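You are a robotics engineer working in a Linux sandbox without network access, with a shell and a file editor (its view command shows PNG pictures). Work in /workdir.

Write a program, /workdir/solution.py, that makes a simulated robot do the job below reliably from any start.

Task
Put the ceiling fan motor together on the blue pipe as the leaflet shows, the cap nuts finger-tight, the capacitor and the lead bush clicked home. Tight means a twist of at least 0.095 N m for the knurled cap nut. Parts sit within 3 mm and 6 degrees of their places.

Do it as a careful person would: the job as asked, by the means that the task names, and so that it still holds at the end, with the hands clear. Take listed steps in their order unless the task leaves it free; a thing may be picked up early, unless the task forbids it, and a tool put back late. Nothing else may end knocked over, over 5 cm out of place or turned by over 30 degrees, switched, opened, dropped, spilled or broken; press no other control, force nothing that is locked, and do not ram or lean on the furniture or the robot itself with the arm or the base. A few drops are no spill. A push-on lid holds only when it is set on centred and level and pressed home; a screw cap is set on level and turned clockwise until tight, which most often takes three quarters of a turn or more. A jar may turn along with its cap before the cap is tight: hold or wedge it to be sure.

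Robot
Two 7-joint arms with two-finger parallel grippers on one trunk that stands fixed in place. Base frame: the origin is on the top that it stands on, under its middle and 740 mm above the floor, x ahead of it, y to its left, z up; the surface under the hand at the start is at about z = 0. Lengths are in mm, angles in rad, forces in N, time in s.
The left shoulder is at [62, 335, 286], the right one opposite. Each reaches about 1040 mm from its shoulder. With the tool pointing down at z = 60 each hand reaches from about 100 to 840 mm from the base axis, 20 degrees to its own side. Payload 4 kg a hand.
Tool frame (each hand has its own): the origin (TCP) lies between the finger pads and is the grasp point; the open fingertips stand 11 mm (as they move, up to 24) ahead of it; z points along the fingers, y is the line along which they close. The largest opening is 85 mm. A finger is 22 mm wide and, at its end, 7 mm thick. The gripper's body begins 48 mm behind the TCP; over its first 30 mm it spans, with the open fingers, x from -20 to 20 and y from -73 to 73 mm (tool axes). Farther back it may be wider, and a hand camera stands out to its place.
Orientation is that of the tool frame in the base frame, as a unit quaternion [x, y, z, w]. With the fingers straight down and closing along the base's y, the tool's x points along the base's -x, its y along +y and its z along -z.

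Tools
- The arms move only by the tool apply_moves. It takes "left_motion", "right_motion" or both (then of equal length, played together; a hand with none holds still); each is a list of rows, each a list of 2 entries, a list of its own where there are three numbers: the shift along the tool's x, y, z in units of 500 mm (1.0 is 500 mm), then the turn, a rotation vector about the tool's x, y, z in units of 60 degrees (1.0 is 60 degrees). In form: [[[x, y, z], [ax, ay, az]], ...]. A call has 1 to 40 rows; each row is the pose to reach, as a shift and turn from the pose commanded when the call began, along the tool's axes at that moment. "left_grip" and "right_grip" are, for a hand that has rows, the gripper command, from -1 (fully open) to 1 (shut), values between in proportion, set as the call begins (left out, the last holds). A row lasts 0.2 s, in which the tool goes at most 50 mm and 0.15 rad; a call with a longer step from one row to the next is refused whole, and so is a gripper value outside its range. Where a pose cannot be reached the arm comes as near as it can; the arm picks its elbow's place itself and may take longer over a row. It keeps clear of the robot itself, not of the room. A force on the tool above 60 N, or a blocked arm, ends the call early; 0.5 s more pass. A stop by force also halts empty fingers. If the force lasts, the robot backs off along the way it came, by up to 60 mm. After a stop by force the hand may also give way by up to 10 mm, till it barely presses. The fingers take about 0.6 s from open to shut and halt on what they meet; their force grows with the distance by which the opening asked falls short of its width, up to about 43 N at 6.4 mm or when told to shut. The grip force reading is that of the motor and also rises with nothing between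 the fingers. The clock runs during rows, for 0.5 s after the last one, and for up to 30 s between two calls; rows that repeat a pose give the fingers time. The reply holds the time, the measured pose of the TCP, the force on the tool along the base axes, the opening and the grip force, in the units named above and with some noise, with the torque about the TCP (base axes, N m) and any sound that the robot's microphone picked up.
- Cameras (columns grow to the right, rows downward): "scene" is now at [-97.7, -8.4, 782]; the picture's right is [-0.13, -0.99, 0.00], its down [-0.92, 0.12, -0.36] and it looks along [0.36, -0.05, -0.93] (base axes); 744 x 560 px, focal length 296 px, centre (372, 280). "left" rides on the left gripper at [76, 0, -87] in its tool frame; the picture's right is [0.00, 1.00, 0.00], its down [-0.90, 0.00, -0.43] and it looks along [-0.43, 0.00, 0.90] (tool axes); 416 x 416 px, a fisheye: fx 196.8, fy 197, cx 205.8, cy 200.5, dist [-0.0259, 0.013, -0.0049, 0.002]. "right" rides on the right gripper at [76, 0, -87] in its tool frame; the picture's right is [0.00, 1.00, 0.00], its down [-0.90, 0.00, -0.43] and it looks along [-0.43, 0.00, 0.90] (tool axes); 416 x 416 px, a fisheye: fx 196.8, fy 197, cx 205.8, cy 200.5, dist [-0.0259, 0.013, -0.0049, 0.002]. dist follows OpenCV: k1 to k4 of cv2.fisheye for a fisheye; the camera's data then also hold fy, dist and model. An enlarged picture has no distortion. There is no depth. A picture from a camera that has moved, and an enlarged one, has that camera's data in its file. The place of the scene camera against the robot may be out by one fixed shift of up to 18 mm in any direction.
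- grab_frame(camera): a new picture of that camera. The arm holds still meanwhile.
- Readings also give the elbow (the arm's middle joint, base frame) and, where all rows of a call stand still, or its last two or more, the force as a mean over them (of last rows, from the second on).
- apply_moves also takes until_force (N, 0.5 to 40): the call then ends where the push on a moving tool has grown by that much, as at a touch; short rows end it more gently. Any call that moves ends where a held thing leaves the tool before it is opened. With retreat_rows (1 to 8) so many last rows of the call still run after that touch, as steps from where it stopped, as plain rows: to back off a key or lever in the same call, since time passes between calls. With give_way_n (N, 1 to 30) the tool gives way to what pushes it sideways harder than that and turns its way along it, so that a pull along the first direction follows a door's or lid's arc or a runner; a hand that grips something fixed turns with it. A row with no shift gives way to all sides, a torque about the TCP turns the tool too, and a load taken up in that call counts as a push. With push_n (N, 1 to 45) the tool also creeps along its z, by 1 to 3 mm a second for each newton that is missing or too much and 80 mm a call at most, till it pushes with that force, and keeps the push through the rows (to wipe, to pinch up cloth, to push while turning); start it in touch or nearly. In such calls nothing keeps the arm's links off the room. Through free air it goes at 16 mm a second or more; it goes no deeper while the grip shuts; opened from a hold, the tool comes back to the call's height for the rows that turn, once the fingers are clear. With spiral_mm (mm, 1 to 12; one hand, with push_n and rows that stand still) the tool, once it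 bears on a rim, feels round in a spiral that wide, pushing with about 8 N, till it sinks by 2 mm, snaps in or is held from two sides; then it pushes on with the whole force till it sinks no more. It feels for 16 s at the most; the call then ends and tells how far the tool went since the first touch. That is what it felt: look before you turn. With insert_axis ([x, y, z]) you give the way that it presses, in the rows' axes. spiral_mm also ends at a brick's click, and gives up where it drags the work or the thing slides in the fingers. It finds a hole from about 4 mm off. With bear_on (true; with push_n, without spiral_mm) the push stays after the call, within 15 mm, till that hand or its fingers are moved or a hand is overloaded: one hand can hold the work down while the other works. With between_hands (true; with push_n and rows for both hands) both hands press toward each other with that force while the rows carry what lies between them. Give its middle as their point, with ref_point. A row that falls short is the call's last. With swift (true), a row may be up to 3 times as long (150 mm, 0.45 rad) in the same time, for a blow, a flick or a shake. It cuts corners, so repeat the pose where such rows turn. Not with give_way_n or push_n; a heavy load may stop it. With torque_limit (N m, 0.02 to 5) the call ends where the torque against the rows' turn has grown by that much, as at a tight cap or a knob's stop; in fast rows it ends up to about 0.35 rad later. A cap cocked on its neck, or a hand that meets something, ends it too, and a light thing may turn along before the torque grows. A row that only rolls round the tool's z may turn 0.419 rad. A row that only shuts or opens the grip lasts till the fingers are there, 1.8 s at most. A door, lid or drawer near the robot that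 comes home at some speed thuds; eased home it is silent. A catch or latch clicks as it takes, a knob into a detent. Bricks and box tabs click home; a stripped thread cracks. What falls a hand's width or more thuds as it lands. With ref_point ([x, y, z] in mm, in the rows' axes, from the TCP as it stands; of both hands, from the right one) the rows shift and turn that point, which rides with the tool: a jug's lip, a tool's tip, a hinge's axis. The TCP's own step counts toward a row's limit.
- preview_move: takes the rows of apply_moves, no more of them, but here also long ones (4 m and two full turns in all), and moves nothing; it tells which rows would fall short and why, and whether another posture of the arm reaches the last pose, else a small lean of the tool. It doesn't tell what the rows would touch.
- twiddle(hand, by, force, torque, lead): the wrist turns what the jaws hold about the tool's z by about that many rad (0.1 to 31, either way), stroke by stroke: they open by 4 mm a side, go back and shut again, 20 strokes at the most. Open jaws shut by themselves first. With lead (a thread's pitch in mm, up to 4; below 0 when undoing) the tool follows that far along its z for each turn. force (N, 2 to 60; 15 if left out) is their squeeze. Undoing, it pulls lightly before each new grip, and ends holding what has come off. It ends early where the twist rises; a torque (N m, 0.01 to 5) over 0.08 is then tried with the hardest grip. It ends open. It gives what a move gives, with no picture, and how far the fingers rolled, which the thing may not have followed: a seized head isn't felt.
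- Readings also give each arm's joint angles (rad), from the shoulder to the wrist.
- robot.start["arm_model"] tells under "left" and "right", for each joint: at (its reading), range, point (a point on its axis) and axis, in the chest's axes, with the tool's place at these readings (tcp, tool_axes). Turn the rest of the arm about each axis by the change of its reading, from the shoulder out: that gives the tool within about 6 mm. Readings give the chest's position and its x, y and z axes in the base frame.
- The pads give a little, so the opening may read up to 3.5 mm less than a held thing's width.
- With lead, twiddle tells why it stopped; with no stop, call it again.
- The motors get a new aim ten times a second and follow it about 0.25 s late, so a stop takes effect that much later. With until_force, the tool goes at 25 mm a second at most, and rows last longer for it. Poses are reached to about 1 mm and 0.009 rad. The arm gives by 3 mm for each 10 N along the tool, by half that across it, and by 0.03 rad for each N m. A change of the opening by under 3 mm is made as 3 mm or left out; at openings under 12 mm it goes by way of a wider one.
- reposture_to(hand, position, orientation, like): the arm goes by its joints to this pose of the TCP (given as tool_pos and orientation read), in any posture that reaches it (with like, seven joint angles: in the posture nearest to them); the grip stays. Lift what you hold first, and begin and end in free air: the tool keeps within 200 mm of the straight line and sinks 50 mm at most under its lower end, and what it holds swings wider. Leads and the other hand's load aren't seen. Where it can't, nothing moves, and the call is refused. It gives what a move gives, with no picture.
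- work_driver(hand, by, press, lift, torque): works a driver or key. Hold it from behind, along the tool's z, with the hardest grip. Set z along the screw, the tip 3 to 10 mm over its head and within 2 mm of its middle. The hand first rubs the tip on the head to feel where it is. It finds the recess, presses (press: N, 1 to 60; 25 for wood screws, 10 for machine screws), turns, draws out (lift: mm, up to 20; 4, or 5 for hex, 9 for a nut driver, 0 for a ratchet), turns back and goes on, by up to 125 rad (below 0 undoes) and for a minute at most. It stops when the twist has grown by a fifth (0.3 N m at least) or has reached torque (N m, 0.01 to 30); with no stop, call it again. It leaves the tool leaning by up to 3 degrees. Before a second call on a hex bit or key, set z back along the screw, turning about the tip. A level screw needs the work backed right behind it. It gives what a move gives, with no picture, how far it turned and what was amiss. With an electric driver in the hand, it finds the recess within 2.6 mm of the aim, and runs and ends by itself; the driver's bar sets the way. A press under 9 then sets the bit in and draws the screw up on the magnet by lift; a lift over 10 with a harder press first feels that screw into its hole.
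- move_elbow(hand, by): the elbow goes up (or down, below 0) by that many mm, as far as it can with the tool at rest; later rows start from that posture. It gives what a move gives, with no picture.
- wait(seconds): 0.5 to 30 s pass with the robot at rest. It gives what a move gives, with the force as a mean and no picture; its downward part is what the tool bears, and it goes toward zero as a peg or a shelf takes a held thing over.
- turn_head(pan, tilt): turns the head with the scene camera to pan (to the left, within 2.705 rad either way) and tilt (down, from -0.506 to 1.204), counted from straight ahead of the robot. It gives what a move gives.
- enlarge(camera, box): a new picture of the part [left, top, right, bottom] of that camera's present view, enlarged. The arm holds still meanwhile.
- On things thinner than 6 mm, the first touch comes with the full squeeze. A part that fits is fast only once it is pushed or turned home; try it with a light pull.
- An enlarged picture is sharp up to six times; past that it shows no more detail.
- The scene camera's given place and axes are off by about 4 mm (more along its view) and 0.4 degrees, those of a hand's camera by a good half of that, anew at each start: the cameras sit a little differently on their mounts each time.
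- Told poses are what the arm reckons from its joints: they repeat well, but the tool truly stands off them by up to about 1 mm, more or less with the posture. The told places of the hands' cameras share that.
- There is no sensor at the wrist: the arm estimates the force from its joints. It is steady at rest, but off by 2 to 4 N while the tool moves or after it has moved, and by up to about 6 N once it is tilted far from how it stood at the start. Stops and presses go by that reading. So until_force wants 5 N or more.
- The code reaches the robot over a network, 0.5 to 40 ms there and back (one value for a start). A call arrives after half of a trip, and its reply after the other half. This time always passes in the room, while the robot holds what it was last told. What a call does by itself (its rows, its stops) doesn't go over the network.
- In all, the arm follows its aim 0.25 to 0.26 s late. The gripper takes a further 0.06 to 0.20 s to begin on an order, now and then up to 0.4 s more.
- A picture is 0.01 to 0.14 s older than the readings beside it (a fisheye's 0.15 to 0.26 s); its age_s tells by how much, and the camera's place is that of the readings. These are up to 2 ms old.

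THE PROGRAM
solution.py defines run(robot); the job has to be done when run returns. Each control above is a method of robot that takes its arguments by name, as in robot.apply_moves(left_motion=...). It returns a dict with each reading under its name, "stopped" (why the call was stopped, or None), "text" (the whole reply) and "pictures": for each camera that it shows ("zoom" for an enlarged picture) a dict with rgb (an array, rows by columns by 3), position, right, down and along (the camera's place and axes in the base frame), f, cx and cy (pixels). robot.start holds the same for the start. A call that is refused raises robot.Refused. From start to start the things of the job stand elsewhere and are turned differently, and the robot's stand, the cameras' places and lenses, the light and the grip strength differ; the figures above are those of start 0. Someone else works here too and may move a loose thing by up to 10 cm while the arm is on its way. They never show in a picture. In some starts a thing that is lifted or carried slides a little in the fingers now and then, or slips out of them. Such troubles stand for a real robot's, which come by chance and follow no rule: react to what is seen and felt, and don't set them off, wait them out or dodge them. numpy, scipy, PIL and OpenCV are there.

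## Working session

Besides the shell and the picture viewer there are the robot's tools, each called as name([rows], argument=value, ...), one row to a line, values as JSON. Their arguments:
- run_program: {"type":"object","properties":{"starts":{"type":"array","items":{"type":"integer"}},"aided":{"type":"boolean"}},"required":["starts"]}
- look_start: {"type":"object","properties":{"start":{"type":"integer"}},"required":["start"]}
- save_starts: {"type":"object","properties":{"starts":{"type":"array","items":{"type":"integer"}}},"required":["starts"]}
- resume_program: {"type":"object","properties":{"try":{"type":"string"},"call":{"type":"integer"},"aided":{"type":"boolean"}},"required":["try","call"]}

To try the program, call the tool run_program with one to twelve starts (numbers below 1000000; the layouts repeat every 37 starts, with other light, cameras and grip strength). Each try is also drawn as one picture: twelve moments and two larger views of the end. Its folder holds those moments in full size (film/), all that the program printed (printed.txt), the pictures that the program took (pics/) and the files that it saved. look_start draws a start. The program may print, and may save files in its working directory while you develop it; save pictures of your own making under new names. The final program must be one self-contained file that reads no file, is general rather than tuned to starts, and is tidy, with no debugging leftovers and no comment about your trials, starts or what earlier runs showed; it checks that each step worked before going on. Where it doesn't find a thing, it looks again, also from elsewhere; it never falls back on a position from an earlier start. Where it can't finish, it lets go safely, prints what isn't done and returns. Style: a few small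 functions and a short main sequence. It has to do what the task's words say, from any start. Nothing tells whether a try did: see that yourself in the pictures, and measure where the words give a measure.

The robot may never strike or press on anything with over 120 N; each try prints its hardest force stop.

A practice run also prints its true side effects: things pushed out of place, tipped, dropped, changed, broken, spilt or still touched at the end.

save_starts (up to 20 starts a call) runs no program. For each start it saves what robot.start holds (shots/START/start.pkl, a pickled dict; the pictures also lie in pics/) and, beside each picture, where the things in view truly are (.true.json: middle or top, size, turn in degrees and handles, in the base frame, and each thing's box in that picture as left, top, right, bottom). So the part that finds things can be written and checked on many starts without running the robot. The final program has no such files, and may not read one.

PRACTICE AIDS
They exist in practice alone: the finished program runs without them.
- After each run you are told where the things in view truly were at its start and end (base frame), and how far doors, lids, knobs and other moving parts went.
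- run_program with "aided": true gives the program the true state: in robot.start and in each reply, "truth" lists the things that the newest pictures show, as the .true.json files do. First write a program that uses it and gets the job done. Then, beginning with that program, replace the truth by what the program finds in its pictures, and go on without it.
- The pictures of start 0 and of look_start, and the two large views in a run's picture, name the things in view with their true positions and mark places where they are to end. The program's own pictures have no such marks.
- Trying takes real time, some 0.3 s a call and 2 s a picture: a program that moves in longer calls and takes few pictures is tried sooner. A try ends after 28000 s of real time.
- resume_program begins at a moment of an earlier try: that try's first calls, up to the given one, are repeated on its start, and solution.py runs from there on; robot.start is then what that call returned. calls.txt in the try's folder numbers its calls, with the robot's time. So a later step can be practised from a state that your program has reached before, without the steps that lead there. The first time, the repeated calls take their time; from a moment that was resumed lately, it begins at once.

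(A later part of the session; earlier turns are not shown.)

```bash
cd /workdir; cat /tmp/L; /tmp/L 028_start63 0 400 170 | cut -c1-260 | grep -v '\. grab\|\. enlar\|\. previ' | head -230
```

```text
#!/bin/bash
# L run_start from to [width]
awk -v a=$2 -v b=$3 '$1>=a && $1<=b' /workdir/runs/$1/log.txt | grep -v -E '\. enlar|\. previ *$| update |turn_|grab_' | sed 's/; the commanded pose.*one//; s/ 0\.000//g; s/ -0\.000//g; s/^ *\([0-9]*\) *[0-9]* */\1 /; s/ gf [0-9.]*//' | cut -c1-${4:-190}
1 . wait  
3 . wait  
5 . repos l  [330.  329.9 339.5] F [ 1.1  0.3 -0.1] gap 85.1  
6 . repos l  [549.7 329.7 619.9] F [ 0.4  0.6 -1.8] gap 85.1  
7 . repos r  [ 329.8 -330.2  339.9] F [ 0.5 -1.2  1.3] gap 85.1  
8 . repos r  [ 549.5 -330.   620.5] F [-3.  -2.1  3.3] gap 85.1  
16 set_site [390.6 105.4 0.0 | tilt 0.0 yaw -90.0]
17 fit prepare q 0.91 x -0.60 0.28 2.90 [390.0 105.7 40.9 | tilt 0.0 yaw -90.0] TRUTH rled cap nut [327.0, 166.0, 8.0] foot 0.0 tilt 0 yaw -113.0
17 calibrate left
18 . repos l  [329.9 329.9 339.6] F [0.2 1.3 0.6] gap 85.1  
19 . repos l  [390.2 105.  214.7] F [1.4 2.7 0.7] gap 85.1  
21 . repos l  [369.2 163.1 200.4] F [ 1.1  0.4 -0.6] gap 85.1  
23 . apply l  [368.7 163.7 213.4] F [ 0.5  1.8 -1.6] gap 85.1  
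24 . repos l  [381.7  94.5 134.7] F [-1.   2.1  0.3] gap 85.1  
26 . apply l  [381.6  95.3 214.4] F [-0.6  0.3 -1.3] gap 85.1  
27 . repos l  [381.9  94.9 214.9] F [-0.5  0.9 -0.1] gap 85.1  
28 fit calibrate q 0.88 x -0.03 1.52 2.73 -0.003 0.003 2.65 -0.32 [384.5 94.4 38.0 | tilt 0.0 yaw -90.0] TRUTH otor housing [385.0, 95.0, 68.0] foot 38.0 tilt 0 yaw -90.0
28 fit calibrate q 0.51 x 0.008 [384.5 94.4 38.0 | tilt 0.0 yaw -89.9] TRUTH otor housing [385.0, 95.0, 68.0] foot 38.0 tilt 0 yaw -90.0
28 set_site [384.5 94.4 0.0 | tilt 0.0 yaw -89.9]
28 calibrate right
29 . repos l  [329.8 329.9 340.5] F [-0.1 -0.3 -0.1] gap 85.1  
30 . repos l  [550.2 329.7 619.8] F [ 0.5 -0.8 -2.1] gap 85.1  
31 . repos r  [ 330.1 -329.8  340. ] F [ 0.2 -1.5  0.9] gap 85.1  
32 . repos r  [384.6  94.2 215. ] F [-0.1 -1.9  0.3] gap 85.1  
34 . repos r  [312.4  85.9 199.9] F [ 0.7 -0.7  1.4] gap 85.1  
36 . apply r  [313.2  86.2 214.1] F [-0.3 -1.2  0.8] gap 85.1  
37 . repos r  [382.2  94.7 134.6] F [ 0.  -0.9  2. ] gap 85.1  
39 . apply r  [383.   95.6 214.5] F [-0.8 -0.9 -0.4] gap 85.1  
40 . repos r  [381.9  95.1 215. ] F [ 0.6 -2.1  1.1] gap 85.1  
41 fit calibrate q 0.93 x -0.78 -0.84 1.24 -0.006 0.003 0.004 2.07 -0.58 [384.4 94.6 38.0 | tilt 0.0 yaw -89.9] TRUTH otor housing [385.0, 95.0, 68.0] foot 38.0 tilt 0 ya
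41 fit calibrate q 0.66 x -0.003 [384.4 94.6 38.0 | tilt 0.0 yaw -90.0] TRUTH otor housing [385.0, 95.0, 68.0] foot 38.0 tilt 0 yaw -90.0
41 set_site [384.4 94.6 0.0 | tilt 0.0 yaw -90.0]
41 survey
42 . repos r  [ 329.8 -330.1  340.2] F [ 0.4 -1.4  0.2] gap 85.1  
43 . repos r  [ 549.7 -329.7  620.3] F [-2.  -2.7  0.9] gap 85.1  
51 prepare ('[384.4 94.6 38.0 | tilt 0.0 yaw -90.0]', array([ -5.6, -11.1,  -2.9]), [array([-0. ,  1.5,  2.7, -2.8,  2.6,  0.4]), array([-0.8, -0.8,  1.2, -5.9,  3.2,  4.
51 search 
51 look_into [436.8 150.5   5. ]
52 . repos r  [ 329.6 -329.5  340. ] F [ 0.2 -0.6  0.5] gap 85.1  
53 . repos r  [421.4 123.3 214.6] F [ 0.1 -1.5  0.4] gap 85.1  
54 look_into [456.8  60.5   5. ]
55 . repos r  [440.3  87.8 215.3] F [ 0.5 -1.8  0.3] gap 85.1  
56 look_into [136.8 370.5   5. ]
57 . repos r  [178.6 299.  214.7] F [-0.7 -2.1  0.7] gap 85.1  
58 look_into [286.8  80.5   5. ]
59 . repos r  [271.6  52.9 215.3] F [ 0.1 -0.9  0.7] gap 85.1  
60 look_into [436.8 180.5   5. ]
61 . repos r  [399.  203.1 214.9] F [-1.6 -3.2  0.9] gap 85.1  
62 look_into [496.8  70.5   5. ]
63 . repos r  [518.   31.9 214.9] F [-1.4 -1.3  1.4] gap 85.1  
64 look_into [216.8 570.5   5. ]
65 . repos r  [ 330.  -329.9  340. ] F [ 0.5 -2.4 -0.4] gap 85.1  
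66 . repos r  [ 550.  -330.4  620.1] F [-2.1 -2.5  2.2] gap 85.1  
67 . repos l  [330.  330.2 340.5] F [0.  0.6 0.6] gap 85.1  
68 . repos l  [201.4 543.5 214.7] F [ 0.6 -0.2  0.6] gap 85.1  
69 look_into [ 136.8 -369.5    5. ]
70 . repos l  [330.  119.7 340.3] F [1.1 1.7 0.8] gap 85.1  
71 . repos l  [ 177.4 -297.6  214.6] F [-0.5  1.4  1.1] gap 85.1  
72 look_into [466.8 -99.5   5. ]
73 . repos l  [450.8 -72.4 215.4] F [-1.2  0.  -1.5] gap 85.1  
74 look_into [706.8 320.5   5. ]
75 . repos l  [623.8 320.1 214.7] F [-0.1  0.4  0.6] gap 85.1  
76 look_into [ 456.8 -119.5    5. ]
77 . repos l  [623.6 320.1 305.4] F [-1.1  0.7 -1.9] gap 85.1  
78 . repos l  [ 419.1 -141.1  214.8] F [ 1.3  0.2 -0.2] gap 85.1  
79 look_into [ 96.8 -29.5   5. ]
80 . repos l  [112.   -1.8 215.2] F [ 0.6  0.3 -0.5] gap 85.1  
81 empty_pipe
81 handle housing
81 look_into [384.4  94.6 101. ] 
82 . repos l  [388.2 103.1 214.7] F [-0.3 -1.2 -0.9] gap 85.1  
85 . repos l  [346.7 158.8 214.7] F [ 0.1  0.5 -0.4] gap 85.1  
86 fit study q 0.95 x 0.22 0.24 -0.73 0.003 0.003 [384.6 94.9 37.3 | tilt 0.2 yaw -90.0] TRUTH otor housing [385.0, 95.0, 68.0] foot 38.0 tilt 0 yaw -90.0
86 sight left housing [384.6 94.9 37.3 | tilt 0.2 yaw -89.9] tool [384.5 94.8 66.5 | tilt 0.2 yaw -59.9]
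87 . repos l  [384.6  94.6 219. ] F [ 0.1  0.1 -0.1] gap 85.1  
89 . apply l {'left_grip': -0.27} [384.6  94.7 219. ] F [0.1 0.1 0.1] gap 54.5  
90 . apply l  [384.4  94.1 126.5] F [-1.4  0.9  1.4] gap 54.5  
91 fit locate q 0.82 x 0.02 0.01 0.38 -0.001 -0.002 [384.6 94.9 37.7 | tilt 0.1 yaw -89.9] TRUTH otor housing [385.0, 95.0, 68.0] foot 38.0 tilt 0 yaw -90.0
91 fit locate q 0.82 x -4.29 -0.05 0.55 0.003 -0.002 [384.8 94.8 37.8 | tilt 0.3 yaw -89.9] TRUTH otor housing [385.0, 95.0, 68.0] foot 38.0 tilt 0 yaw -90.0
91 fit locate q 0.82 x -2.19 -3.64 0.15 0.002 [384.7 95.1 37.4 | tilt 0.4 yaw -89.9] TRUTH otor housing [385.0, 95.0, 68.0] foot 38.0 tilt 0 yaw -90.0
91 fit locate q 0.82 x 2.11 -3.57 -0.02 -0.003 0.003 [384.5 95.2 37.2 | tilt 0.4 yaw -89.9] TRUTH otor housing [385.0, 95.0, 68.0] foot 38.0 tilt 0 yaw -90.0
91 fit locate q 0.82 x 4.32 0.09 0.20 -0.004 -0.001 [384.4 95.0 37.5 | tilt 0.2 yaw -89.9] TRUTH otor housing [385.0, 95.0, 68.0] foot 38.0 tilt 0 yaw -90.0
91 fit locate q 0.82 x 2.23 3.69 0.61 -0.002 -0.006 [384.6 94.7 37.9 | tilt 0.1 yaw -89.9] TRUTH otor housing [385.0, 95.0, 68.0] foot 38.0 tilt 0 yaw -90.0
91 fit locate q 0.82 x -2.08 3.62 0.77 0.001 -0.006 [384.8 94.6 38.0 | tilt 0.3 yaw -89.9] TRUTH otor housing [385.0, 95.0, 68.0] foot 38.0 tilt 0 yaw -90.0
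92 . apply l  [383.8  95.5 116.8] F [-0.3  0.9  0.8] gap 54.5  
93 . apply l {'until_force': 8} [385.1  94.2  67.6] F [-0.2  0.9  0.7] gap 54.5  
94 . apply l {'left_grip': 1.0} [385.2  94.4  67.3] F [0.4 2.7 0.4] gap 42.1  
95 . apply l  [384.8  94.4 126.9] F [  0.    1.8 -10.6] gap 42.1  
96 . apply l  [384.6  94.9 219.7] F [ -0.5  -0.4 -12.4] gap 42.1  
96 set_down left
97 . repos l  [ 151.6 -150.6  219.4] F [  0.8   0.8 -10.8] gap 42.1  
99 . apply l  [ 152.1 -149.4   59.5] F [  0.3   1.9 -10.7] gap 42.1  
100 . apply l {'until_force': 6} [ 151.9 -150.3   29.5] F [-0.5  0.6 -9.3] gap 42.1 stopped in row 18 (left hand): the force on the tool changed by as much as was asked; 
101 . apply l {'left_grip': -0.41} [ 152.  -150.6   29.7] F [-0.4  0.3  1.6] gap 60.7  
102 . apply l  [ 152.7 -150.5  214.2] F [0.  1.6 0. ] gap 60.7  
102 look_into [384.4  94.6   5. ]
103 . repos l  [209.6  -7.2 215.4] F [ 0.2 -0.9 -2.2] gap 60.7  
104 . apply l {'left_grip': -1.0} [209.6  -7.2 215.3] F [ 0.1 -0.9 -2.1] gap 85.1  
105 handle cover
105 look_into [399.6 123.8  27. ] 
106 . repos l  [398.6 312.9 214.9] F [-1.8  0.6  1. ] gap 85.1  
108 fit study q 0.03 x -0.08 -0.08 [399.5 123.7 0.0 | tilt 0.0 yaw 0.0] TRUTH ck lead bush [408.0, 83.0, 7.0] foot 0.0 tilt 0 yaw -8.0
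108 sight left cover [399.5 123.7 0.0 | tilt 0.0 yaw 15.7] tool [397.7 120.5 36.3 | tilt 9.7 yaw 60.7]
109 . repos l  [392.6 111.9 226.1] F [ 0.5  3.1 -0.3] gap 85.1  
111 . apply l {'left_grip': -0.34} [392.6 111.9 226. ] F [ 0.4  2.7 -0.2] gap 57.3  
112 . apply l  [393.4 111.3  95.4] F [-0.9  0.2 -0.2] gap 57.3  
113 fit locate q 0.09 x -2.38 1.31 0.004 -0.008 [397.1 125.0 0.0 | tilt 0.0 yaw 15.2] TRUTH ck lead bush [408.0, 83.0, 7.0] foot 0.0 tilt 0 yaw -8.0
113 fit locate q 0.06 x 0.76 -1.11 0.001 -0.008 [404.8 122.6 0.0 | tilt 0.0 yaw 15.3] TRUTH ck lead bush [408.0, 83.0, 7.0] foot 0.0 tilt 0 yaw -8.0
113 fit locate q 0.05 x 0.51 -1.38 0.001 0.005 [402.3 126.2 0.0 | tilt 0.0 yaw 16.0] TRUTH ck lead bush [408.0, 83.0, 7.0] foot 0.0 tilt 0 yaw -8.0
113 fit locate q 0.13 x -1.23 -0.61 -0.001 -0.039 [396.0 127.0 -0.0 | tilt 0.0 yaw 13.5] TRUTH ck lead bush [408.0, 83.0, 7.0] foot 0.0 tilt 0 yaw -8.0
113 fit locate q 0.11 x 0.57 -0.93 0.002 -0.016 [395.6 122.8 0.0 | tilt 0.0 yaw 14.8] TRUTH ck lead bush [408.0, 83.0, 7.0] foot 0.0 tilt 0 yaw -8.0
113 fit locate q 0.10 x -1.08 -0.08 0.001 -0.018 [396.2 119.7 0.0 | tilt 0.0 yaw 14.7] TRUTH ck lead bush [408.0, 83.0, 7.0] foot 0.0 tilt 0 yaw -8.0
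113 fit locate q 0.06 x -0.75 -0.87 -0.001 -0.023 [401.0 118.9 -0.0 | tilt 0.0 yaw 14.4] TRUTH ck lead bush [408.0, 83.0, 7.0] foot 0.0 tilt 0 yaw -8.0
114 . apply l  [393.3 111.6 214.1] F [ 0.3  1.3 -2. ] gap 57.3  
114 TROUBLE cover: it is not there as expected
114 look_into [399.5 123.7  27. ] 
115 . repos l  [330.  330.3 339.9] F [-0.6 -0.1 -1.5] gap 57.3  
116 . repos l  [550.  330.3 620.2] F [ 0.6 -1.6 -2.5] gap 57.3  
117 . repos r  [ 329.9 -329.6  340.1] F [ 1.8 -1.6  0.9] gap 85.1  
118 . repos r  [399.9 -65.2 214.9] F [-0.9 -0.6  2.5] gap 85.1  
119 look_into [384.4  94.6   5. ]
120 . repos r  [341.3  95.3 214.3] F [ 0.9 -2.8  1.6] gap 85.1  
121 handle bush
121 look_into [408.   81.4  17. ] 
122 . repos r  [445.1  81.  215.1] F [-1.1 -0.5  0.8] gap 85.1  
123 sight right bush [405.5 82.9 0.0 | tilt 0.0 yaw 0.0] tool [402.0 84.9 28.6 | tilt 9.7 yaw -30.0]
124 . repos r  [393.3  90.2 218.2] F [ 0.4 -1.5  0.1] gap 85.1  
126 . apply r {'right_grip': 0.25} [393.4  90.3 218.1] F [ 0.3 -1.5  0.2] gap 32.4  
127 . apply r  [392.7  90.6  88.3] F [-0.7 -2.   0.2] gap 32.4  
128 fit locate q 0.93 x 1.61 0.27 -0.006 [407.1 83.2 -0.0 | tilt 0.0 yaw 0.0] TRUTH ck lead bush [408.0, 83.0, 7.0] foot 0.0 tilt 0 yaw -8.0
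129 . apply r  [395.8  89.1  77.9] F [-1.4 -1.5  1. ] gap 32.4  
130 . apply r {'until_force': 8} [404.1  85.4  28.3] F [-0.5 -0.9  2.6] gap 32.4  
131 . apply r {'right_grip': 1.0} [404.1  85.4  28.2] F [-0.4 -1.   2.3] gap 17.9  
132 . apply r  [395.3  90.   87.3] F [-0.2 -2.2  0.5] gap 17.9  
133 . apply r  [395.5  90.1 218.5] F [ 0.  -2.1 -0.3] gap 17.9  
133 set_down right
134 . repos r  [ 324.7 -121.7  218.6] F [ 0.8 -1.7 -0.4] gap 17.9  
136 . apply r  [ 325.1 -120.8   57.4] F [-0.6 -2.2  0.7] gap 17.9  
137 . apply r {'until_force': 6} [ 325.2 -120.5   28.3] F [-0.1 -1.1  0.9] gap 17.9 stopped in row 18 (right hand): the force on the tool changed by as much as was asked;
138 . apply r {'right_grip': 0.11} [ 325.2 -120.6   28.3] F [-0.1 -0.8  0.5] gap 38.4  
139 . apply r  [ 324.3 -120.5  213.7] F [ 1.  -3.1 -0.2] gap 38.4  
139 look_into [384.4  94.6   5. ]
140 . repos r  [ 384.3 -107.7  214.7] F [0.4 0.1 1.1] gap 38.4  
141 . apply r {'right_grip': -1.0} [ 384.6 -107.7  214.8] F [ 1.1 -0.8  0.7] gap 84.9  
142 handle housing
142 look_into [ 151.5 -149.7   63. ] 
143 . repos r  [ 330.  -330.1  340.2] F [-0.4 -0.6  0.5] gap 84.9  
144 . repos r  [ 549.6 -329.7  620.2] F [-3.4 -3.5  2.3] gap 84.9  
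145 . repos l  [330.  329.8 339.9] F [1.1 0.6 0. ] gap 57.3  
146 . repos l  [ 150.  -109.7  214.5] F [1.2 1.5 0.6] gap 57.3  
147 . apply l {'left_grip': -1.0} [ 151.  -109.5  214.8] F [0.8 1.7 0.4] gap 85.1  
150 . repos l  [ 165.1 -152.6  215.4] F [-0.1  2.4  0.9] gap 85.1  
151 fit study q 0.94 x -0.08 0.41 -0.32 -0.002 -0.002 [151.5 -151.1 -0.3 | tilt 0.2 yaw -90.0] TRUTH otor housing [152.0, -150.0, 30.0] foot 0.0 tilt 0 yaw -90.0
151 survey
152 . repos l  [329.8 329.7 340. ] F [ 1.1 -0.2 -0.2] gap 85.1  
153 . repos l  [550.  330.2 620.4] F [-0.1 -0.9 -1.9] gap 85.1  
161 handle housing
161 look_into [ 150.  -151.9   63. ] 
162 . repos r  [ 329.7 -329.7  339.9] F [-0.6 -1.1  0.9] gap 84.9  
163 . repos r  [ 156.2 -141.7  215. ] F [-0.9 -1.   0.1] gap 84.9  
166 . repos r  [ 145.4 -138.1  214.9] F [ 0.6 -1.7  1.2] gap 84.9  
167 fit study q 0.97 x -0.89 -0.84 -1.03 -0.001 -0.006 [151.0 -151.1 -1.0 | tilt 0.4 yaw -90.0] TRUTH aled bearing [289.0, -56.0, 5.0] foot 0.0 tilt 0 yaw -35.0
167 search 
167 handle housing
167 look_into [ 151.  -151.1   62. ] 
168 . repos r  [ 330.2 -330.4  340.1] F [-0.7 -1.1  0.7] gap 84.9  
169 . repos r  [ 549.3 -329.5  620.1] F [-2.2 -2.4  2.9] gap 84.9  
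170 . repos l  [329.8 330.2 339.6] F [1.9 1.4 0.1] gap 85.1  
171 . repos l  [ 138.3 -151.   214.6] F [ 2.1  1.7 -0.2] gap 85.1  
174 . repos l  [ 150.1 -111.2  215.1] F [-0.5  0.3  0.4] gap 85.1  
175 fit study q 0.97 x 0.87 0.03 -0.16 -0.004 -0.003 [151.1 -150.9 -0.2 | tilt 0.3 yaw -90.0] TRUTH aled bearing [289.0, -56.0, 5.0] foot 0.0 tilt 0 yaw -35.0
175 handle cover
175 look_into [ 136.2 -163.5   33. ] 
176 . repos l  [ 160.5 -178.6  214.7] F [0.1 1.4 0.5] gap 85.1  
179 . repos l  [330.2 120.2 340.5] F [-0.6  0.6 -0.4] gap 85.1  
180 . repos l  [ 105.6 -162.8  215. ] F [ 1.7  1.6 -0.1] gap 85.1  
182 . repos l  [229.5  -1.1 214.9] F [-3.6  1.9  1. ] gap 85.1  
183 tumbled cover [136.2 -163.5 6.0 | tilt 0.0 yaw 0.0] -> [151.3 -150.9 42.3 | tilt 0.0 yaw 0.6] axis [  0.   0. 100.] 636.0 TRUE [461.0, 403.0, 12.0] foot 0.0 tilt 0
183 fit study q 0.96 x 0.15 0.22 -1.10 -0.005 0.002 [151.5 -150.7 41.2 | tilt 0.3 yaw 0.6] TRUTH aled bearing [289.0, -56.0, 5.0] foot 0.0 tilt 0 yaw -35.0
183 sight left cover [151.5 -150.7 41.2 | tilt 0.3 yaw 0.2] tool [151.6 -150.6 75.9 | tilt 0.3 yaw -149.8]
184 . repos l  [ 151.7 -150.3  224.7] F [ 0.2  1.6 -0.7] gap 85.1  
186 . apply l {'left_grip': -0.34} [ 151.9 -150.3  224.7] F [ 0.   1.5 -0.6] gap 57.3  
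187 . apply l  [ 151.4 -150.2  135.6] F [-1.1  0.1  1.4] gap 57.3  
188 fit locate q 0.42 x 0.05 -0.17 0.030 -0.002 [151.5 -150.9 41.2 | tilt 0.3 yaw 0.1] TRUTH aled bearing [289.0, -56.0, 5.0] foot 0.0 tilt 0 yaw -35.0
188 fit locate q 0.39 x -4.36 -0.16 0.027 -0.002 [151.6 -150.9 41.2 | tilt 0.3 yaw 0.1] TRUTH aled bearing [289.0, -56.0, 5.0] foot 0.0 tilt 0 yaw -35.0
188 fit locate q 0.38 x -2.15 -4.00 0.027 -0.002 [151.6 -150.8 41.2 | tilt 0.3 yaw 0.1] TRUTH aled bearing [289.0, -56.0, 5.0] foot 0.0 tilt 0 yaw -35.0
188 fit locate q 0.41 x 2.28 -4.00 0.030 -0.003 [151.5 -150.8 41.2 | tilt 0.3 yaw 0.1] TRUTH aled bearing [289.0, -56.0, 5.0] foot 0.0 tilt 0 yaw -35.0
188 fit locate q 0.42 x 4.48 -0.18 0.033 -0.003 [151.5 -150.9 41.2 | tilt 0.3 yaw 0.1] TRUTH aled bearing [289.0, -56.0, 5.0] foot 0.0 tilt 0 yaw -35.0
188 fit locate q 0.43 x 2.26 3.66 0.034 -0.002 [151.5 -151.0 41.2 | tilt 0.3 yaw 0.1] TRUTH aled bearing [289.0, -56.0, 5.0] foot 0.0 tilt 0 yaw -35.0
188 fit locate q 0.42 x -2.17 3.67 0.031 -0.002 [151.6 -151.0 41.2 | tilt 0.3 yaw 0.1] TRUTH aled bearing [289.0, -56.0, 5.0] foot 0.0 tilt 0 yaw -35.0
189 . apply l  [ 151.4 -150.8  126.6] F [-1.5  0.5  2. ] gap 57.3  
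190 . apply l {'until_force': 8} [ 151.9 -150.5   75.3] F [-0.6  0.6  2. ] gap 57.3  
191 . apply l {'left_grip': 1.0} [ 151.9 -150.5   75.8] F [-0.5  0.5  1.2] gap 0.0  
192 . apply l {'left_grip': -0.34} [ 151.9 -150.4   75.8] F [-0.4  0.5  1.2] gap 57.5  
193 . apply l  [ 152.  -150.8  136. ] F [-0.5  1.3  0.4] gap 57.5  
194 . apply l  [ 152.  -150.7  213.7] F [-0.3 -0.3 -0.6] gap 57.5  
194 TROUBLE cover: the fingers did not get it
194 look_into [ 151.5 -150.9   68.2] 
195 . repos l  [330.1 329.7 339.7] F [0.4 0.3 0.7] gap 57.5  
196 . repos l  [550.1 329.3 620.3] F [ 0.6 -0.2 -0.6] gap 57.5  
197 . repos r  [ 329.5 -329.6  340.2] F [-0.5 -2.3 -0.2] gap 84.9  
198 . repos r  [ 315.7 -150.5  215. ] F [-0.8  0.6 -0.1] gap 84.9  
201 . repos r  [ 143.7 -123.3  214.9] F [-1.5 -1.8  0.3] gap 84.9  
203 . apply r  [ 143.8 -123.4  214.9] F [-2.  -1.9  0.5] gap 84.9  
204 tumbled cover [158.5 -149.0 6.0 | tilt 0.0 yaw 0.0] -> [150.8 -150.3 42.3 | tilt 0.0 yaw 47.3] axis [  0.   0. 100.] 635.7 TRUE [461.0, 403.0, 12.0] foot 0.0 tilt 0
204 fit study q 0.99 x 0.36 -0.55 -0.91 0.004 [151.1 -150.8 41.4 | tilt 0.2 yaw 47.3] TRUTH aled bearing [289.0, -56.0, 5.0] foot 0.0 tilt 0 yaw -35.0
204 sight right cover [151.1 -150.8 41.4 | tilt 0.2 yaw 90.5] tool [153.2 -147.5 78.7 | tilt 20.0 yaw 60.6]
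205 . repos r  [ 163.4 -129.6  227.4] F [-3.1 -0.4 -0.1] gap 84.9  
207 . apply r {'right_grip': -0.34} [ 163.5 -129.7  227.3] F [-2.9 -0.4  0. ] gap 56.8  
208 . apply r  [ 163.5 -130.4  134.9] F [-1.4 -1.7 -0.1] gap 56.8  
209 fit locate q 0.41 x -0.09 -0.36 0.025 -0.007 [151.1 -151.2 41.4 | tilt 0.2 yaw 90.1] TRUTH aled bearing [289.0, -56.0, 5.0] foot 0.0 tilt 0 yaw -35.0
209 fit locate q 0.33 x -4.10 -0.99 0.016 0.002 [151.5 -151.8 41.4 | tilt 0.2 yaw 90.6] TRUTH aled bearing [289.0, -56.0, 5.0] foot 0.0 tilt 0 yaw -35.0
209 fit locate q 0.29 x -2.28 -3.88 0.022 0.004 [151.1 -150.8 41.4 | tilt 0.2 yaw 90.7] TRUTH aled bearing [289.0, -56.0, 5.0] foot 0.0 tilt 0 yaw -35.0
209 fit locate q 0.38 x 2.01 -4.07 0.025 -0.010 [150.9 -151.0 41.4 | tilt 0.2 yaw 89.9] TRUTH aled bearing [289.0, -56.0, 5.0] foot 0.0 tilt 0 yaw -35.0
209 fit locate q 0.37 x 4.23 -0.30 0.020 -0.009 [150.9 -151.1 41.4 | tilt 0.2 yaw 89.9] TRUTH aled bearing [289.0, -56.0, 5.0] foot 0.0 tilt 0 yaw -35.0
209 fit locate q 0.38 x 2.15 3.37 0.018 -0.006 [151.0 -151.3 41.4 | tilt 0.2 yaw 90.1] TRUTH aled bearing [289.0, -56.0, 5.0] foot 0.0 tilt 0 yaw -35.0
209 fit locate q 0.41 x -2.25 3.33 0.020 -0.005 [151.1 -151.4 41.4 | tilt 0.2 yaw 90.2] TRUTH aled bearing [289.0, -56.0, 5.0] foot 0.0 tilt 0 yaw -35.0
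210 . apply r  [ 161.  -132.7  126. ] F [-0.9 -0.4 -0.2] gap 56.8  
211 . apply r {'until_force': 8} [ 153.5 -148.2   78.1] F [-0.7 -0.7  0.5] gap 56.8  
212 . apply r {'right_grip': 1.0} [ 153.6 -147.4   78.3] F [-0.7 -1.2  0.3] gap 0.0  
213 . apply r {'right_grip': -0.34} [ 153.6 -147.4   78.3] F [-0.7 -1.2  0.3] gap 57.3  
214 . apply r  [ 164.  -129.8  135.2] F [-1.  -0.5 -1.3] gap 57.3  
215 . apply r  [ 163.6 -129.6  212.5] F [-1.7 -0.3 -1. ] gap 57.3  
215 TROUBLE cover: the fingers did not get it
215 look_into [ 151.1 -151.2   68.4] 
216 . repos r  [ 330.2 -330.   339.9] F [-0.6 -0.8  0.6] gap 57.3  
217 . repos r  [ 549.9 -329.7  620.4] F [-2.4 -2.1  1.9] gap 57.3  
218 . repos l  [330.1 330.3 339.8] F [2.1 1.4 1.8] gap 57.5  
219 . repos l  [ 150.  -110.9  215.1] F [ 0.9  2.5 -0.5] gap 57.5  
220 . apply l {'left_grip': -1.0} [ 150.2 -110.8  215.1] F [ 1.   2.5 -0.5] gap 85.1  
```

View /workdir/runs/028_start63/film.png

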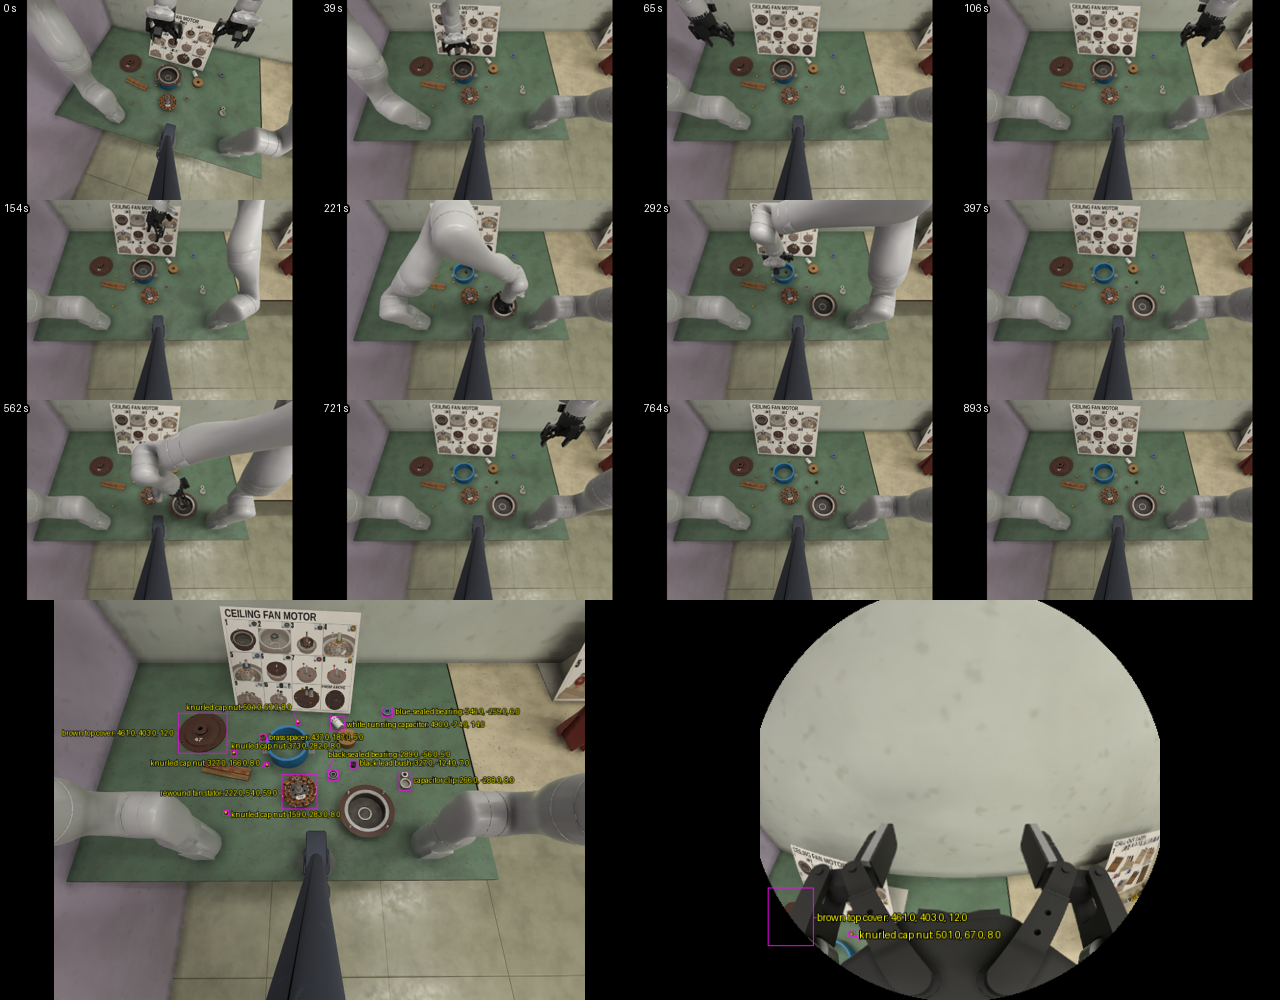

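```bash
cd /workdir; grep ' update ' runs/028_start63/log.txt | awk '$1>=50 && $1<=175' | cut -c1-420; cat /tmp/v.py /tmp/pg.py; cat dev/lib.py
```

```text
  51    111 update cover 460,404 100; leaning stator 219,52 81; rail 304,299 100; rest 418,-104 89; clip 285,-289 83; lying capacitor 491,-70 83; blue bearing 546,-259 82; black bearing 288,-56 78; nut 157,282 99; nut 372,282 96; nut 325,165 90; washer 316,356 99; washer 291,238 99; washer 299,277 99; washer 308,317 99
  54    120 update spacer 437,188 94; nut 501,67 98; nut 372,283 98; cover 460,404 100; leaning stator 219,52 81; rail 304,299 100; rest 418,-104 89; clip 285,-289 83; lying capacitor 491,-70 83; blue bearing 546,-259 82; black bearing 288,-56 78; nut 157,282 99; nut 325,165 90; washer 316,356 99; washer 291,238 99; washer 299,277 99; washer 308,317 99
  56    127 update lying capacitor 487,-74 89; nut 501,67 99; spacer 437,188 94; nut 372,283 98; cover 460,404 100; leaning stator 219,52 81; rail 304,299 100; rest 418,-104 89; clip 285,-289 83; blue bearing 546,-259 82; black bearing 288,-56 78; nut 157,282 99; nut 325,165 90; washer 316,356 99; washer 291,238 99; washer 299,277 99; washer 308,317 99
  58    136 update nut 158,282 96; washer 309,317 99; lying capacitor 487,-74 89; nut 501,67 99; spacer 437,188 94; nut 372,283 98; cover 460,404 100; leaning stator 219,52 81; rail 304,299 100; rest 418,-104 89; clip 285,-289 83; blue bearing 546,-259 82; black bearing 288,-56 78; nut 325,165 90; washer 316,356 99; washer 291,238 99; washer 299,277 99
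  60    140 update leaning stator 222,54 89; black bearing 288,-57 82; nut 325,166 84; washer 292,238 99; nut 158,282 96; washer 309,317 99; lying capacitor 487,-74 89; nut 501,67 99; spacer 437,188 94; nut 372,283 98; cover 460,404 100; rail 304,299 100; rest 418,-104 89; clip 285,-289 83; blue bearing 546,-259 82; washer 316,356 99; washer 299,277 99
  62    145 update spacer 433,189 78; nut 373,282 94; nut 325,166 93; washer 291,239 99; leaning stator 222,54 89; black bearing 288,-57 82; nut 158,282 96; washer 309,317 99; lying capacitor 487,-74 89; nut 501,67 99; cover 460,404 100; rail 304,299 100; rest 418,-104 89; clip 285,-289 83; blue bearing 546,-259 82; washer 316,356 99; washer 299,277 99
  64    154 update lying capacitor 488,-77 88; spacer 440,181 64; nut 501,66 98; nut 434,193 73; nut 373,282 94; nut 325,166 93; washer 291,239 99; leaning stator 222,54 89; black bearing 288,-57 82; nut 158,282 96; washer 309,317 99; cover 460,404 100; rail 304,299 100; rest 418,-104 89; clip 285,-289 83; blue bearing 546,-259 82; washer 316,356 99; washer 299,277 99
  69    170 update lying capacitor 488,-77 88; spacer 440,181 64; nut 501,66 98; nut 434,193 73; nut 373,282 94; nut 325,166 93; washer 291,239 99; leaning stator 222,54 89; black bearing 288,-57 82; nut 158,282 96; washer 309,317 99; cover 460,404 100; rail 304,299 100; rest 418,-104 89; clip 285,-289 83; blue bearing 546,-259 82; washer 316,356 99; washer 299,277 99
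  72    177 update lying capacitor 488,-77 88; spacer 440,181 64; nut 501,66 98; nut 434,193 73; nut 373,282 94; nut 325,166 93; washer 291,239 99; leaning stator 222,54 89; black bearing 288,-57 82; nut 158,282 96; washer 309,317 99; cover 460,404 100; rail 304,299 100; rest 418,-104 89; clip 285,-289 83; blue bearing 546,-259 82; washer 316,356 99; washer 299,277 99
  74    180 update rest 426,-107 99; lying capacitor 492,-76 97; nut 502,65 99; spacer 440,181 64; nut 434,193 73; nut 373,282 94; nut 325,166 93; washer 291,239 99; leaning stator 222,54 89; black bearing 288,-57 82; nut 158,282 96; washer 309,317 99; cover 460,404 100; rail 304,299 100; clip 285,-289 83; blue bearing 546,-259 82; washer 316,356 99; washer 299,277 99
  76    183 update rest 426,-107 99; lying capacitor 492,-76 97; nut 502,65 99; spacer 440,181 64; nut 434,193 73; nut 373,282 94; nut 325,166 93; washer 291,239 99; leaning stator 222,54 89; black bearing 288,-57 82; nut 158,282 96; washer 309,317 99; cover 460,404 100; rail 304,299 100; clip 285,-289 83; blue bearing 546,-259 82; washer 316,356 99; washer 299,277 99
  79    189 update rest 422,-108 93; lying capacitor 493,-72 95; blue bearing 545,-260 83; nut 502,65 99; spacer 440,181 64; nut 434,193 73; nut 373,282 94; nut 325,166 93; washer 291,239 99; leaning stator 222,54 89; black bearing 288,-57 82; nut 158,282 96; washer 309,317 99; cover 460,404 100; rail 304,299 100; clip 285,-289 83; washer 316,356 99; washer 299,277 99
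  81    193 update rest 422,-108 93; lying capacitor 493,-72 95; blue bearing 545,-260 83; nut 502,65 99; spacer 440,181 64; nut 434,193 73; nut 373,282 94; nut 325,166 93; washer 291,239 99; leaning stator 222,54 89; black bearing 288,-57 82; nut 158,282 96; washer 309,317 99; cover 460,404 100; rail 304,299 100; clip 285,-289 83; washer 316,356 99; washer 299,277 99
  83    195 update cover 400,124 51; rest 422,-108 93; lying capacitor 493,-72 95; blue bearing 545,-260 83; nut 502,65 99; spacer 440,181 64; nut 434,193 73; nut 373,282 94; nut 325,166 93; washer 291,239 99; leaning stator 222,54 89; black bearing 288,-57 82; nut 158,282 96; washer 309,317 99; cover 460,404 100; rail 304,299 100; clip 285,-289 83; washer 316,356 99; washer 299,277 99; housing 384,95 100
 105    232 update nut 499,66 90; cover 400,124 51; rest 422,-108 93; lying capacitor 493,-72 95; blue bearing 545,-260 83; spacer 440,181 64; nut 434,193 73; nut 373,282 94; nut 325,166 93; washer 291,239 99; leaning stator 222,54 89; black bearing 288,-57 82; nut 158,282 96; washer 309,317 99; cover 460,404 100; rail 304,299 100; clip 285,-289 83; washer 316,356 99; washer 299,277 99; housing 152,-150 100
 107    247 update nut 501,68 97; washer 293,239 99; washer 302,278 99; cover 400,124 51; rest 422,-108 93; lying capacitor 493,-72 95; blue bearing 545,-260 83; spacer 440,181 64; nut 434,193 73; nut 373,282 94; nut 325,166 93; leaning stator 222,54 89; black bearing 288,-57 82; nut 158,282 96; washer 309,317 99; cover 460,404 100; rail 304,299 100; clip 285,-289 83; washer 316,356 99; housing 152,-150 100
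 119    287 update bush 408,81 100; nut 374,278 98; nut 501,65 95; washer 294,236 99; washer 302,275 99; rest 422,-108 93; lying capacitor 493,-72 95; blue bearing 545,-260 83; spacer 440,181 64; nut 434,193 73; nut 325,166 93; leaning stator 222,54 89; black bearing 288,-57 82; nut 158,282 96; washer 309,317 99; cover 460,404 100; rail 304,299 100; clip 285,-289 83; washer 316,356 99; housing 152,-150 100
 121    292 update spacer 431,185 73; nut 326,165 96; nut 500,66 88; bush 408,81 100; nut 374,278 98; washer 294,236 99; washer 302,275 99; rest 422,-108 93; lying capacitor 493,-72 95; blue bearing 545,-260 83; nut 434,193 73; leaning stator 222,54 89; black bearing 288,-57 82; nut 158,282 96; washer 309,317 99; cover 460,404 100; rail 304,299 100; clip 285,-289 83; washer 316,356 99; housing 152,-150 100
 123    300 update black bearing 288,-56 80; spacer 440,185 87; bush 406,83 99; nut 501,66 97; washer 293,238 98; nut 326,165 96; nut 374,278 98; washer 302,275 99; rest 422,-108 93; lying capacitor 493,-72 95; blue bearing 545,-260 83; nut 434,193 73; leaning stator 222,54 89; nut 158,282 96; washer 309,317 99; cover 460,404 100; rail 304,299 100; clip 285,-289 83; washer 316,356 99; housing 152,-150 100
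 142    343 update nut 501,65 96; washer 292,237 99; black bearing 288,-56 80; spacer 440,185 87; nut 326,165 96; nut 374,278 98; washer 302,275 99; rest 422,-108 93; lying capacitor 493,-72 95; blue bearing 545,-260 83; nut 434,193 73; leaning stator 222,54 89; nut 158,282 96; washer 309,317 99; cover 460,404 100; rail 304,299 100; clip 285,-289 83; washer 316,356 99; housing 152,-150 100; bush 327,-124 100
 148    363 update housing 152,-152 98; black bearing 288,-56 79; bush 326,-124 99; nut 501,65 96; washer 292,237 99; spacer 440,185 87; nut 326,165 96; nut 374,278 98; washer 302,275 99; rest 422,-108 93; lying capacitor 493,-72 95; blue bearing 545,-260 83; nut 434,193 73; leaning stator 222,54 89; nut 158,282 96; washer 309,317 99; cover 460,404 100; rail 304,299 100; clip 285,-289 83; washer 316,356 99; cover 136
 161    376 update housing 150,-152 99; cover 460,404 100; leaning stator 219,53 80; rail 304,299 100; rest 418,-103 89; clip 285,-289 84; lying capacitor 491,-70 83; blue bearing 546,-259 81; black bearing 288,-56 78; spacer 432,186 91; bush 327,-124 99; nut 157,282 99; nut 372,282 97; nut 498,66 94; nut 325,165 93; washer 316,356 99; washer 308,317 99; washer 299,277 99; washer 291,238 99; cover 136,-164 21
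 164    386 update housing 152,-150 98; black bearing 288,-55 75; cover 460,404 100; leaning stator 219,53 80; rail 304,299 100; rest 418,-103 89; clip 285,-289 84; lying capacitor 491,-70 83; blue bearing 546,-259 81; spacer 432,186 91; bush 327,-124 99; nut 157,282 99; nut 372,282 97; nut 498,66 94; nut 325,165 93; washer 316,356 99; washer 308,317 99; washer 299,277 99; washer 291,238 99; cover 136,-164 21
 172    406 update housing 150,-151 98; black bearing 287,-56 68; bush 325,-124 99; cover 460,404 100; leaning stator 219,53 80; rail 304,299 100; rest 418,-103 89; clip 285,-289 84; lying capacitor 491,-70 83; blue bearing 546,-259 81; spacer 432,186 91; nut 157,282 99; nut 372,282 97; nut 498,66 94; nut 325,165 93; washer 316,356 99; washer 308,317 99; washer 299,277 99; washer 291,238 99; cover 136,-164 21
exec(open('/workdir/dev/lib.py').read())
run=sys.argv[1]; P=pic_of(run); ims=[overlay(load(P[int(i)]),[],int(sys.argv[2]),i) for i in sys.argv[4:]]; sheet(ims,int(sys.argv[3]))
exec(open('/workdir/dev/lib.py').read())
def fitter(run,idx):
    st=pickle.load(open(f'/workdir/runs/{run}/states.pkl','rb'))[idx]; f=Fitter.__new__(Fitter); b=f.bench=Bench.__new__(Bench); vars(b).update(st['bench'])
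    b.loose,b.fixed=([Thing(*t) for t in st[k]] for k in('loose','fixed')); b.housing=b.fixed[1]; f.tried=[]; f.eyes=[]; f.arms=[]
    s0=pickle.load(open('/workdir/shots/0/start.pkl','rb'))
    for side in 'left','right':
        a=Arm.__new__(Arm); a.side=side; a.left=1 if side=='left' else -1; a.shoulder=np.array([60.,330*a.left,286]); a.parked=True; a.load=None; a.gap=85
        p=shift(*s0[side+'_tool_pos']); p[:3,:3]=Rotation.from_quat(s0[side+'_orientation']).as_matrix(); a.lens=carried_view(inv(p),s0['pictures'][side]); a.pose=p; f.arms.append(a)
    return f
def show(g): return 'NONE' if g is None else '%s tool %s lean %.0f yaw %.0f firm %s flush %s'%(g.arm.side,at(g.pose),np.degrees(np.arccos(-g.pose[2,2])),np.degrees(heading(g.pose)),g.firm,g.flush)
if __name__=='__main__':
    f=fitter('024_start22',8)
    for k in range(5):
        t=time.time(); g=f.plan_grasp(STEPS[8]); print(show(g),'%.1fs'%(time.time()-t)); f.tried.append((g.arm,g.pose))
    f=fitter('024_start30',11); f.bench.loose=[t for t in f.bench.loose if t.name!='nut']; site=f.bench.site
    for r in 120,95,80:
      for a in range(0,360,45):
        nut=Thing('nut',shift(*at(site)[:2]+r*np.array([.55,-.835]),6.9)@turn(z=np.radians(a))@turn(y=np.pi/2)@shift(z=-7.5)); f.bench.loose.append(nut)
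        t=time.time(); g=f.plan_grasp(STEPS[11]); rest=g and f.plan_rest(g.arm,g.load)
        print(r,a,show(g),'|',None if rest is None else (at(rest),'lean %.0f'%np.degrees(np.arccos(-rest[2,2])),at(rest@g.load.pose),(rest@g.load.pose)[:3,2]),'%.1fs'%(time.time()-t)); f.bench.loose.remove(nut)
import glob, pickle, json, sys, time
import numpy as np
from PIL import Image, ImageDraw
for _f in sorted(glob.glob('/workdir/src/*.py')): exec(compile(open(_f).read(),_f,'exec'))
np.set_printoptions(precision=2,suppress=True,linewidth=220)
def load(path):
    c=json.load(open(path+'.json'))
    for k in('position','right','down','along'): c[k]=np.array(c[k])
    c['rgb']=np.array(Image.open(path+'.png').convert('RGB')); return c
def overlay(view,items,size=416,text=''):
    k=size/view['rgb'].shape[1]; im=Image.fromarray((255*(view['rgb']/255)**.7).astype(np.uint8)).resize((size,int(view['rgb'].shape[0]*k)),Image.LANCZOS); d=ImageDraw.Draw(im)
    for pose,edges in items:
        for u,v in project(view,outline(view,pose,edges)[0])*k: d.ellipse([u-1,v-1,u+.5,v+.5],fill=(0,255,255))
    d.text((2,2),text,fill=(255,255,0)); return im
def sheet(ims,cols,out='/tmp/m.png'):
    w,h=max(i.width for i in ims),max(i.height for i in ims); M=Image.new('RGB',(w*cols,h*((len(ims)+cols-1)//cols)))
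    for k,i in enumerate(ims): M.paste(i,(k%cols*w,k//cols*h))
    M.save(out)
NAMES={'black-sealed bearing':'black bearing','blue-sealed bearing':'blue bearing','rewound fan stator':'stator','brass spacer':'spacer','brown top cover':'cover','red fibre washer':'washer','knurled cap nut':'nut','capacitor clip':'clip','white running capacitor':'lying capacitor','black lead bush':'bush','studded rotor housing':'housing'}
import os
def pics(run): return [f[:-4] for f in sorted(glob.glob(f'/workdir/runs/{run}/pics/*.png'),key=lambda f:int(os.path.basename(f).split('_')[0])) if not os.path.basename(f).startswith('000')]
def pic_of(run):
    """call number of the log -> picture path"""
    ids=[int(l.split()[0]) for l in open(f'/workdir/runs/{run}/log.txt') if ' . enlar' in l or ' . grab_' in l]
    return dict(zip(ids,pics(run)))
def ortho(views,low,high,level=10,k=1,gain=1.3):
    xy=np.stack(np.meshgrid(np.arange(low[0],high[0],1/k),np.arange(low[1],high[1],1/k),indexing='ij'),-1)
    pts=np.dstack([xy,np.full(xy.shape[:2],level)]); im=np.full(pts.shape,np.nan,np.float32)
    for v in views: im=np.where(np.isnan(im),colours_at(v,project(v,pts)),im)
    return Image.fromarray(np.clip(np.exp(np.nan_to_num(im))*gain,0,255).astype(np.uint8)[::-1,::-1])
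def show_fits(run,pick,cols=4,size=380,out='/tmp/m.png',which='after'):
    P=pic_of(run); ims=[]
    for f in pickle.load(open(f'/workdir/runs/{run}/fits.pkl','rb')):
        for v,p,e in f[which]:
            if pick(f,v['id']): ims.append(overlay(dict(v,rgb=load(P[v['id']])['rgb']),[(p,e)],size,'%d %s %s q%.2f'%(v['id'],f['step'],f['who'],f['q'])))
    sheet(ims,cols,out); return len(ims)
```

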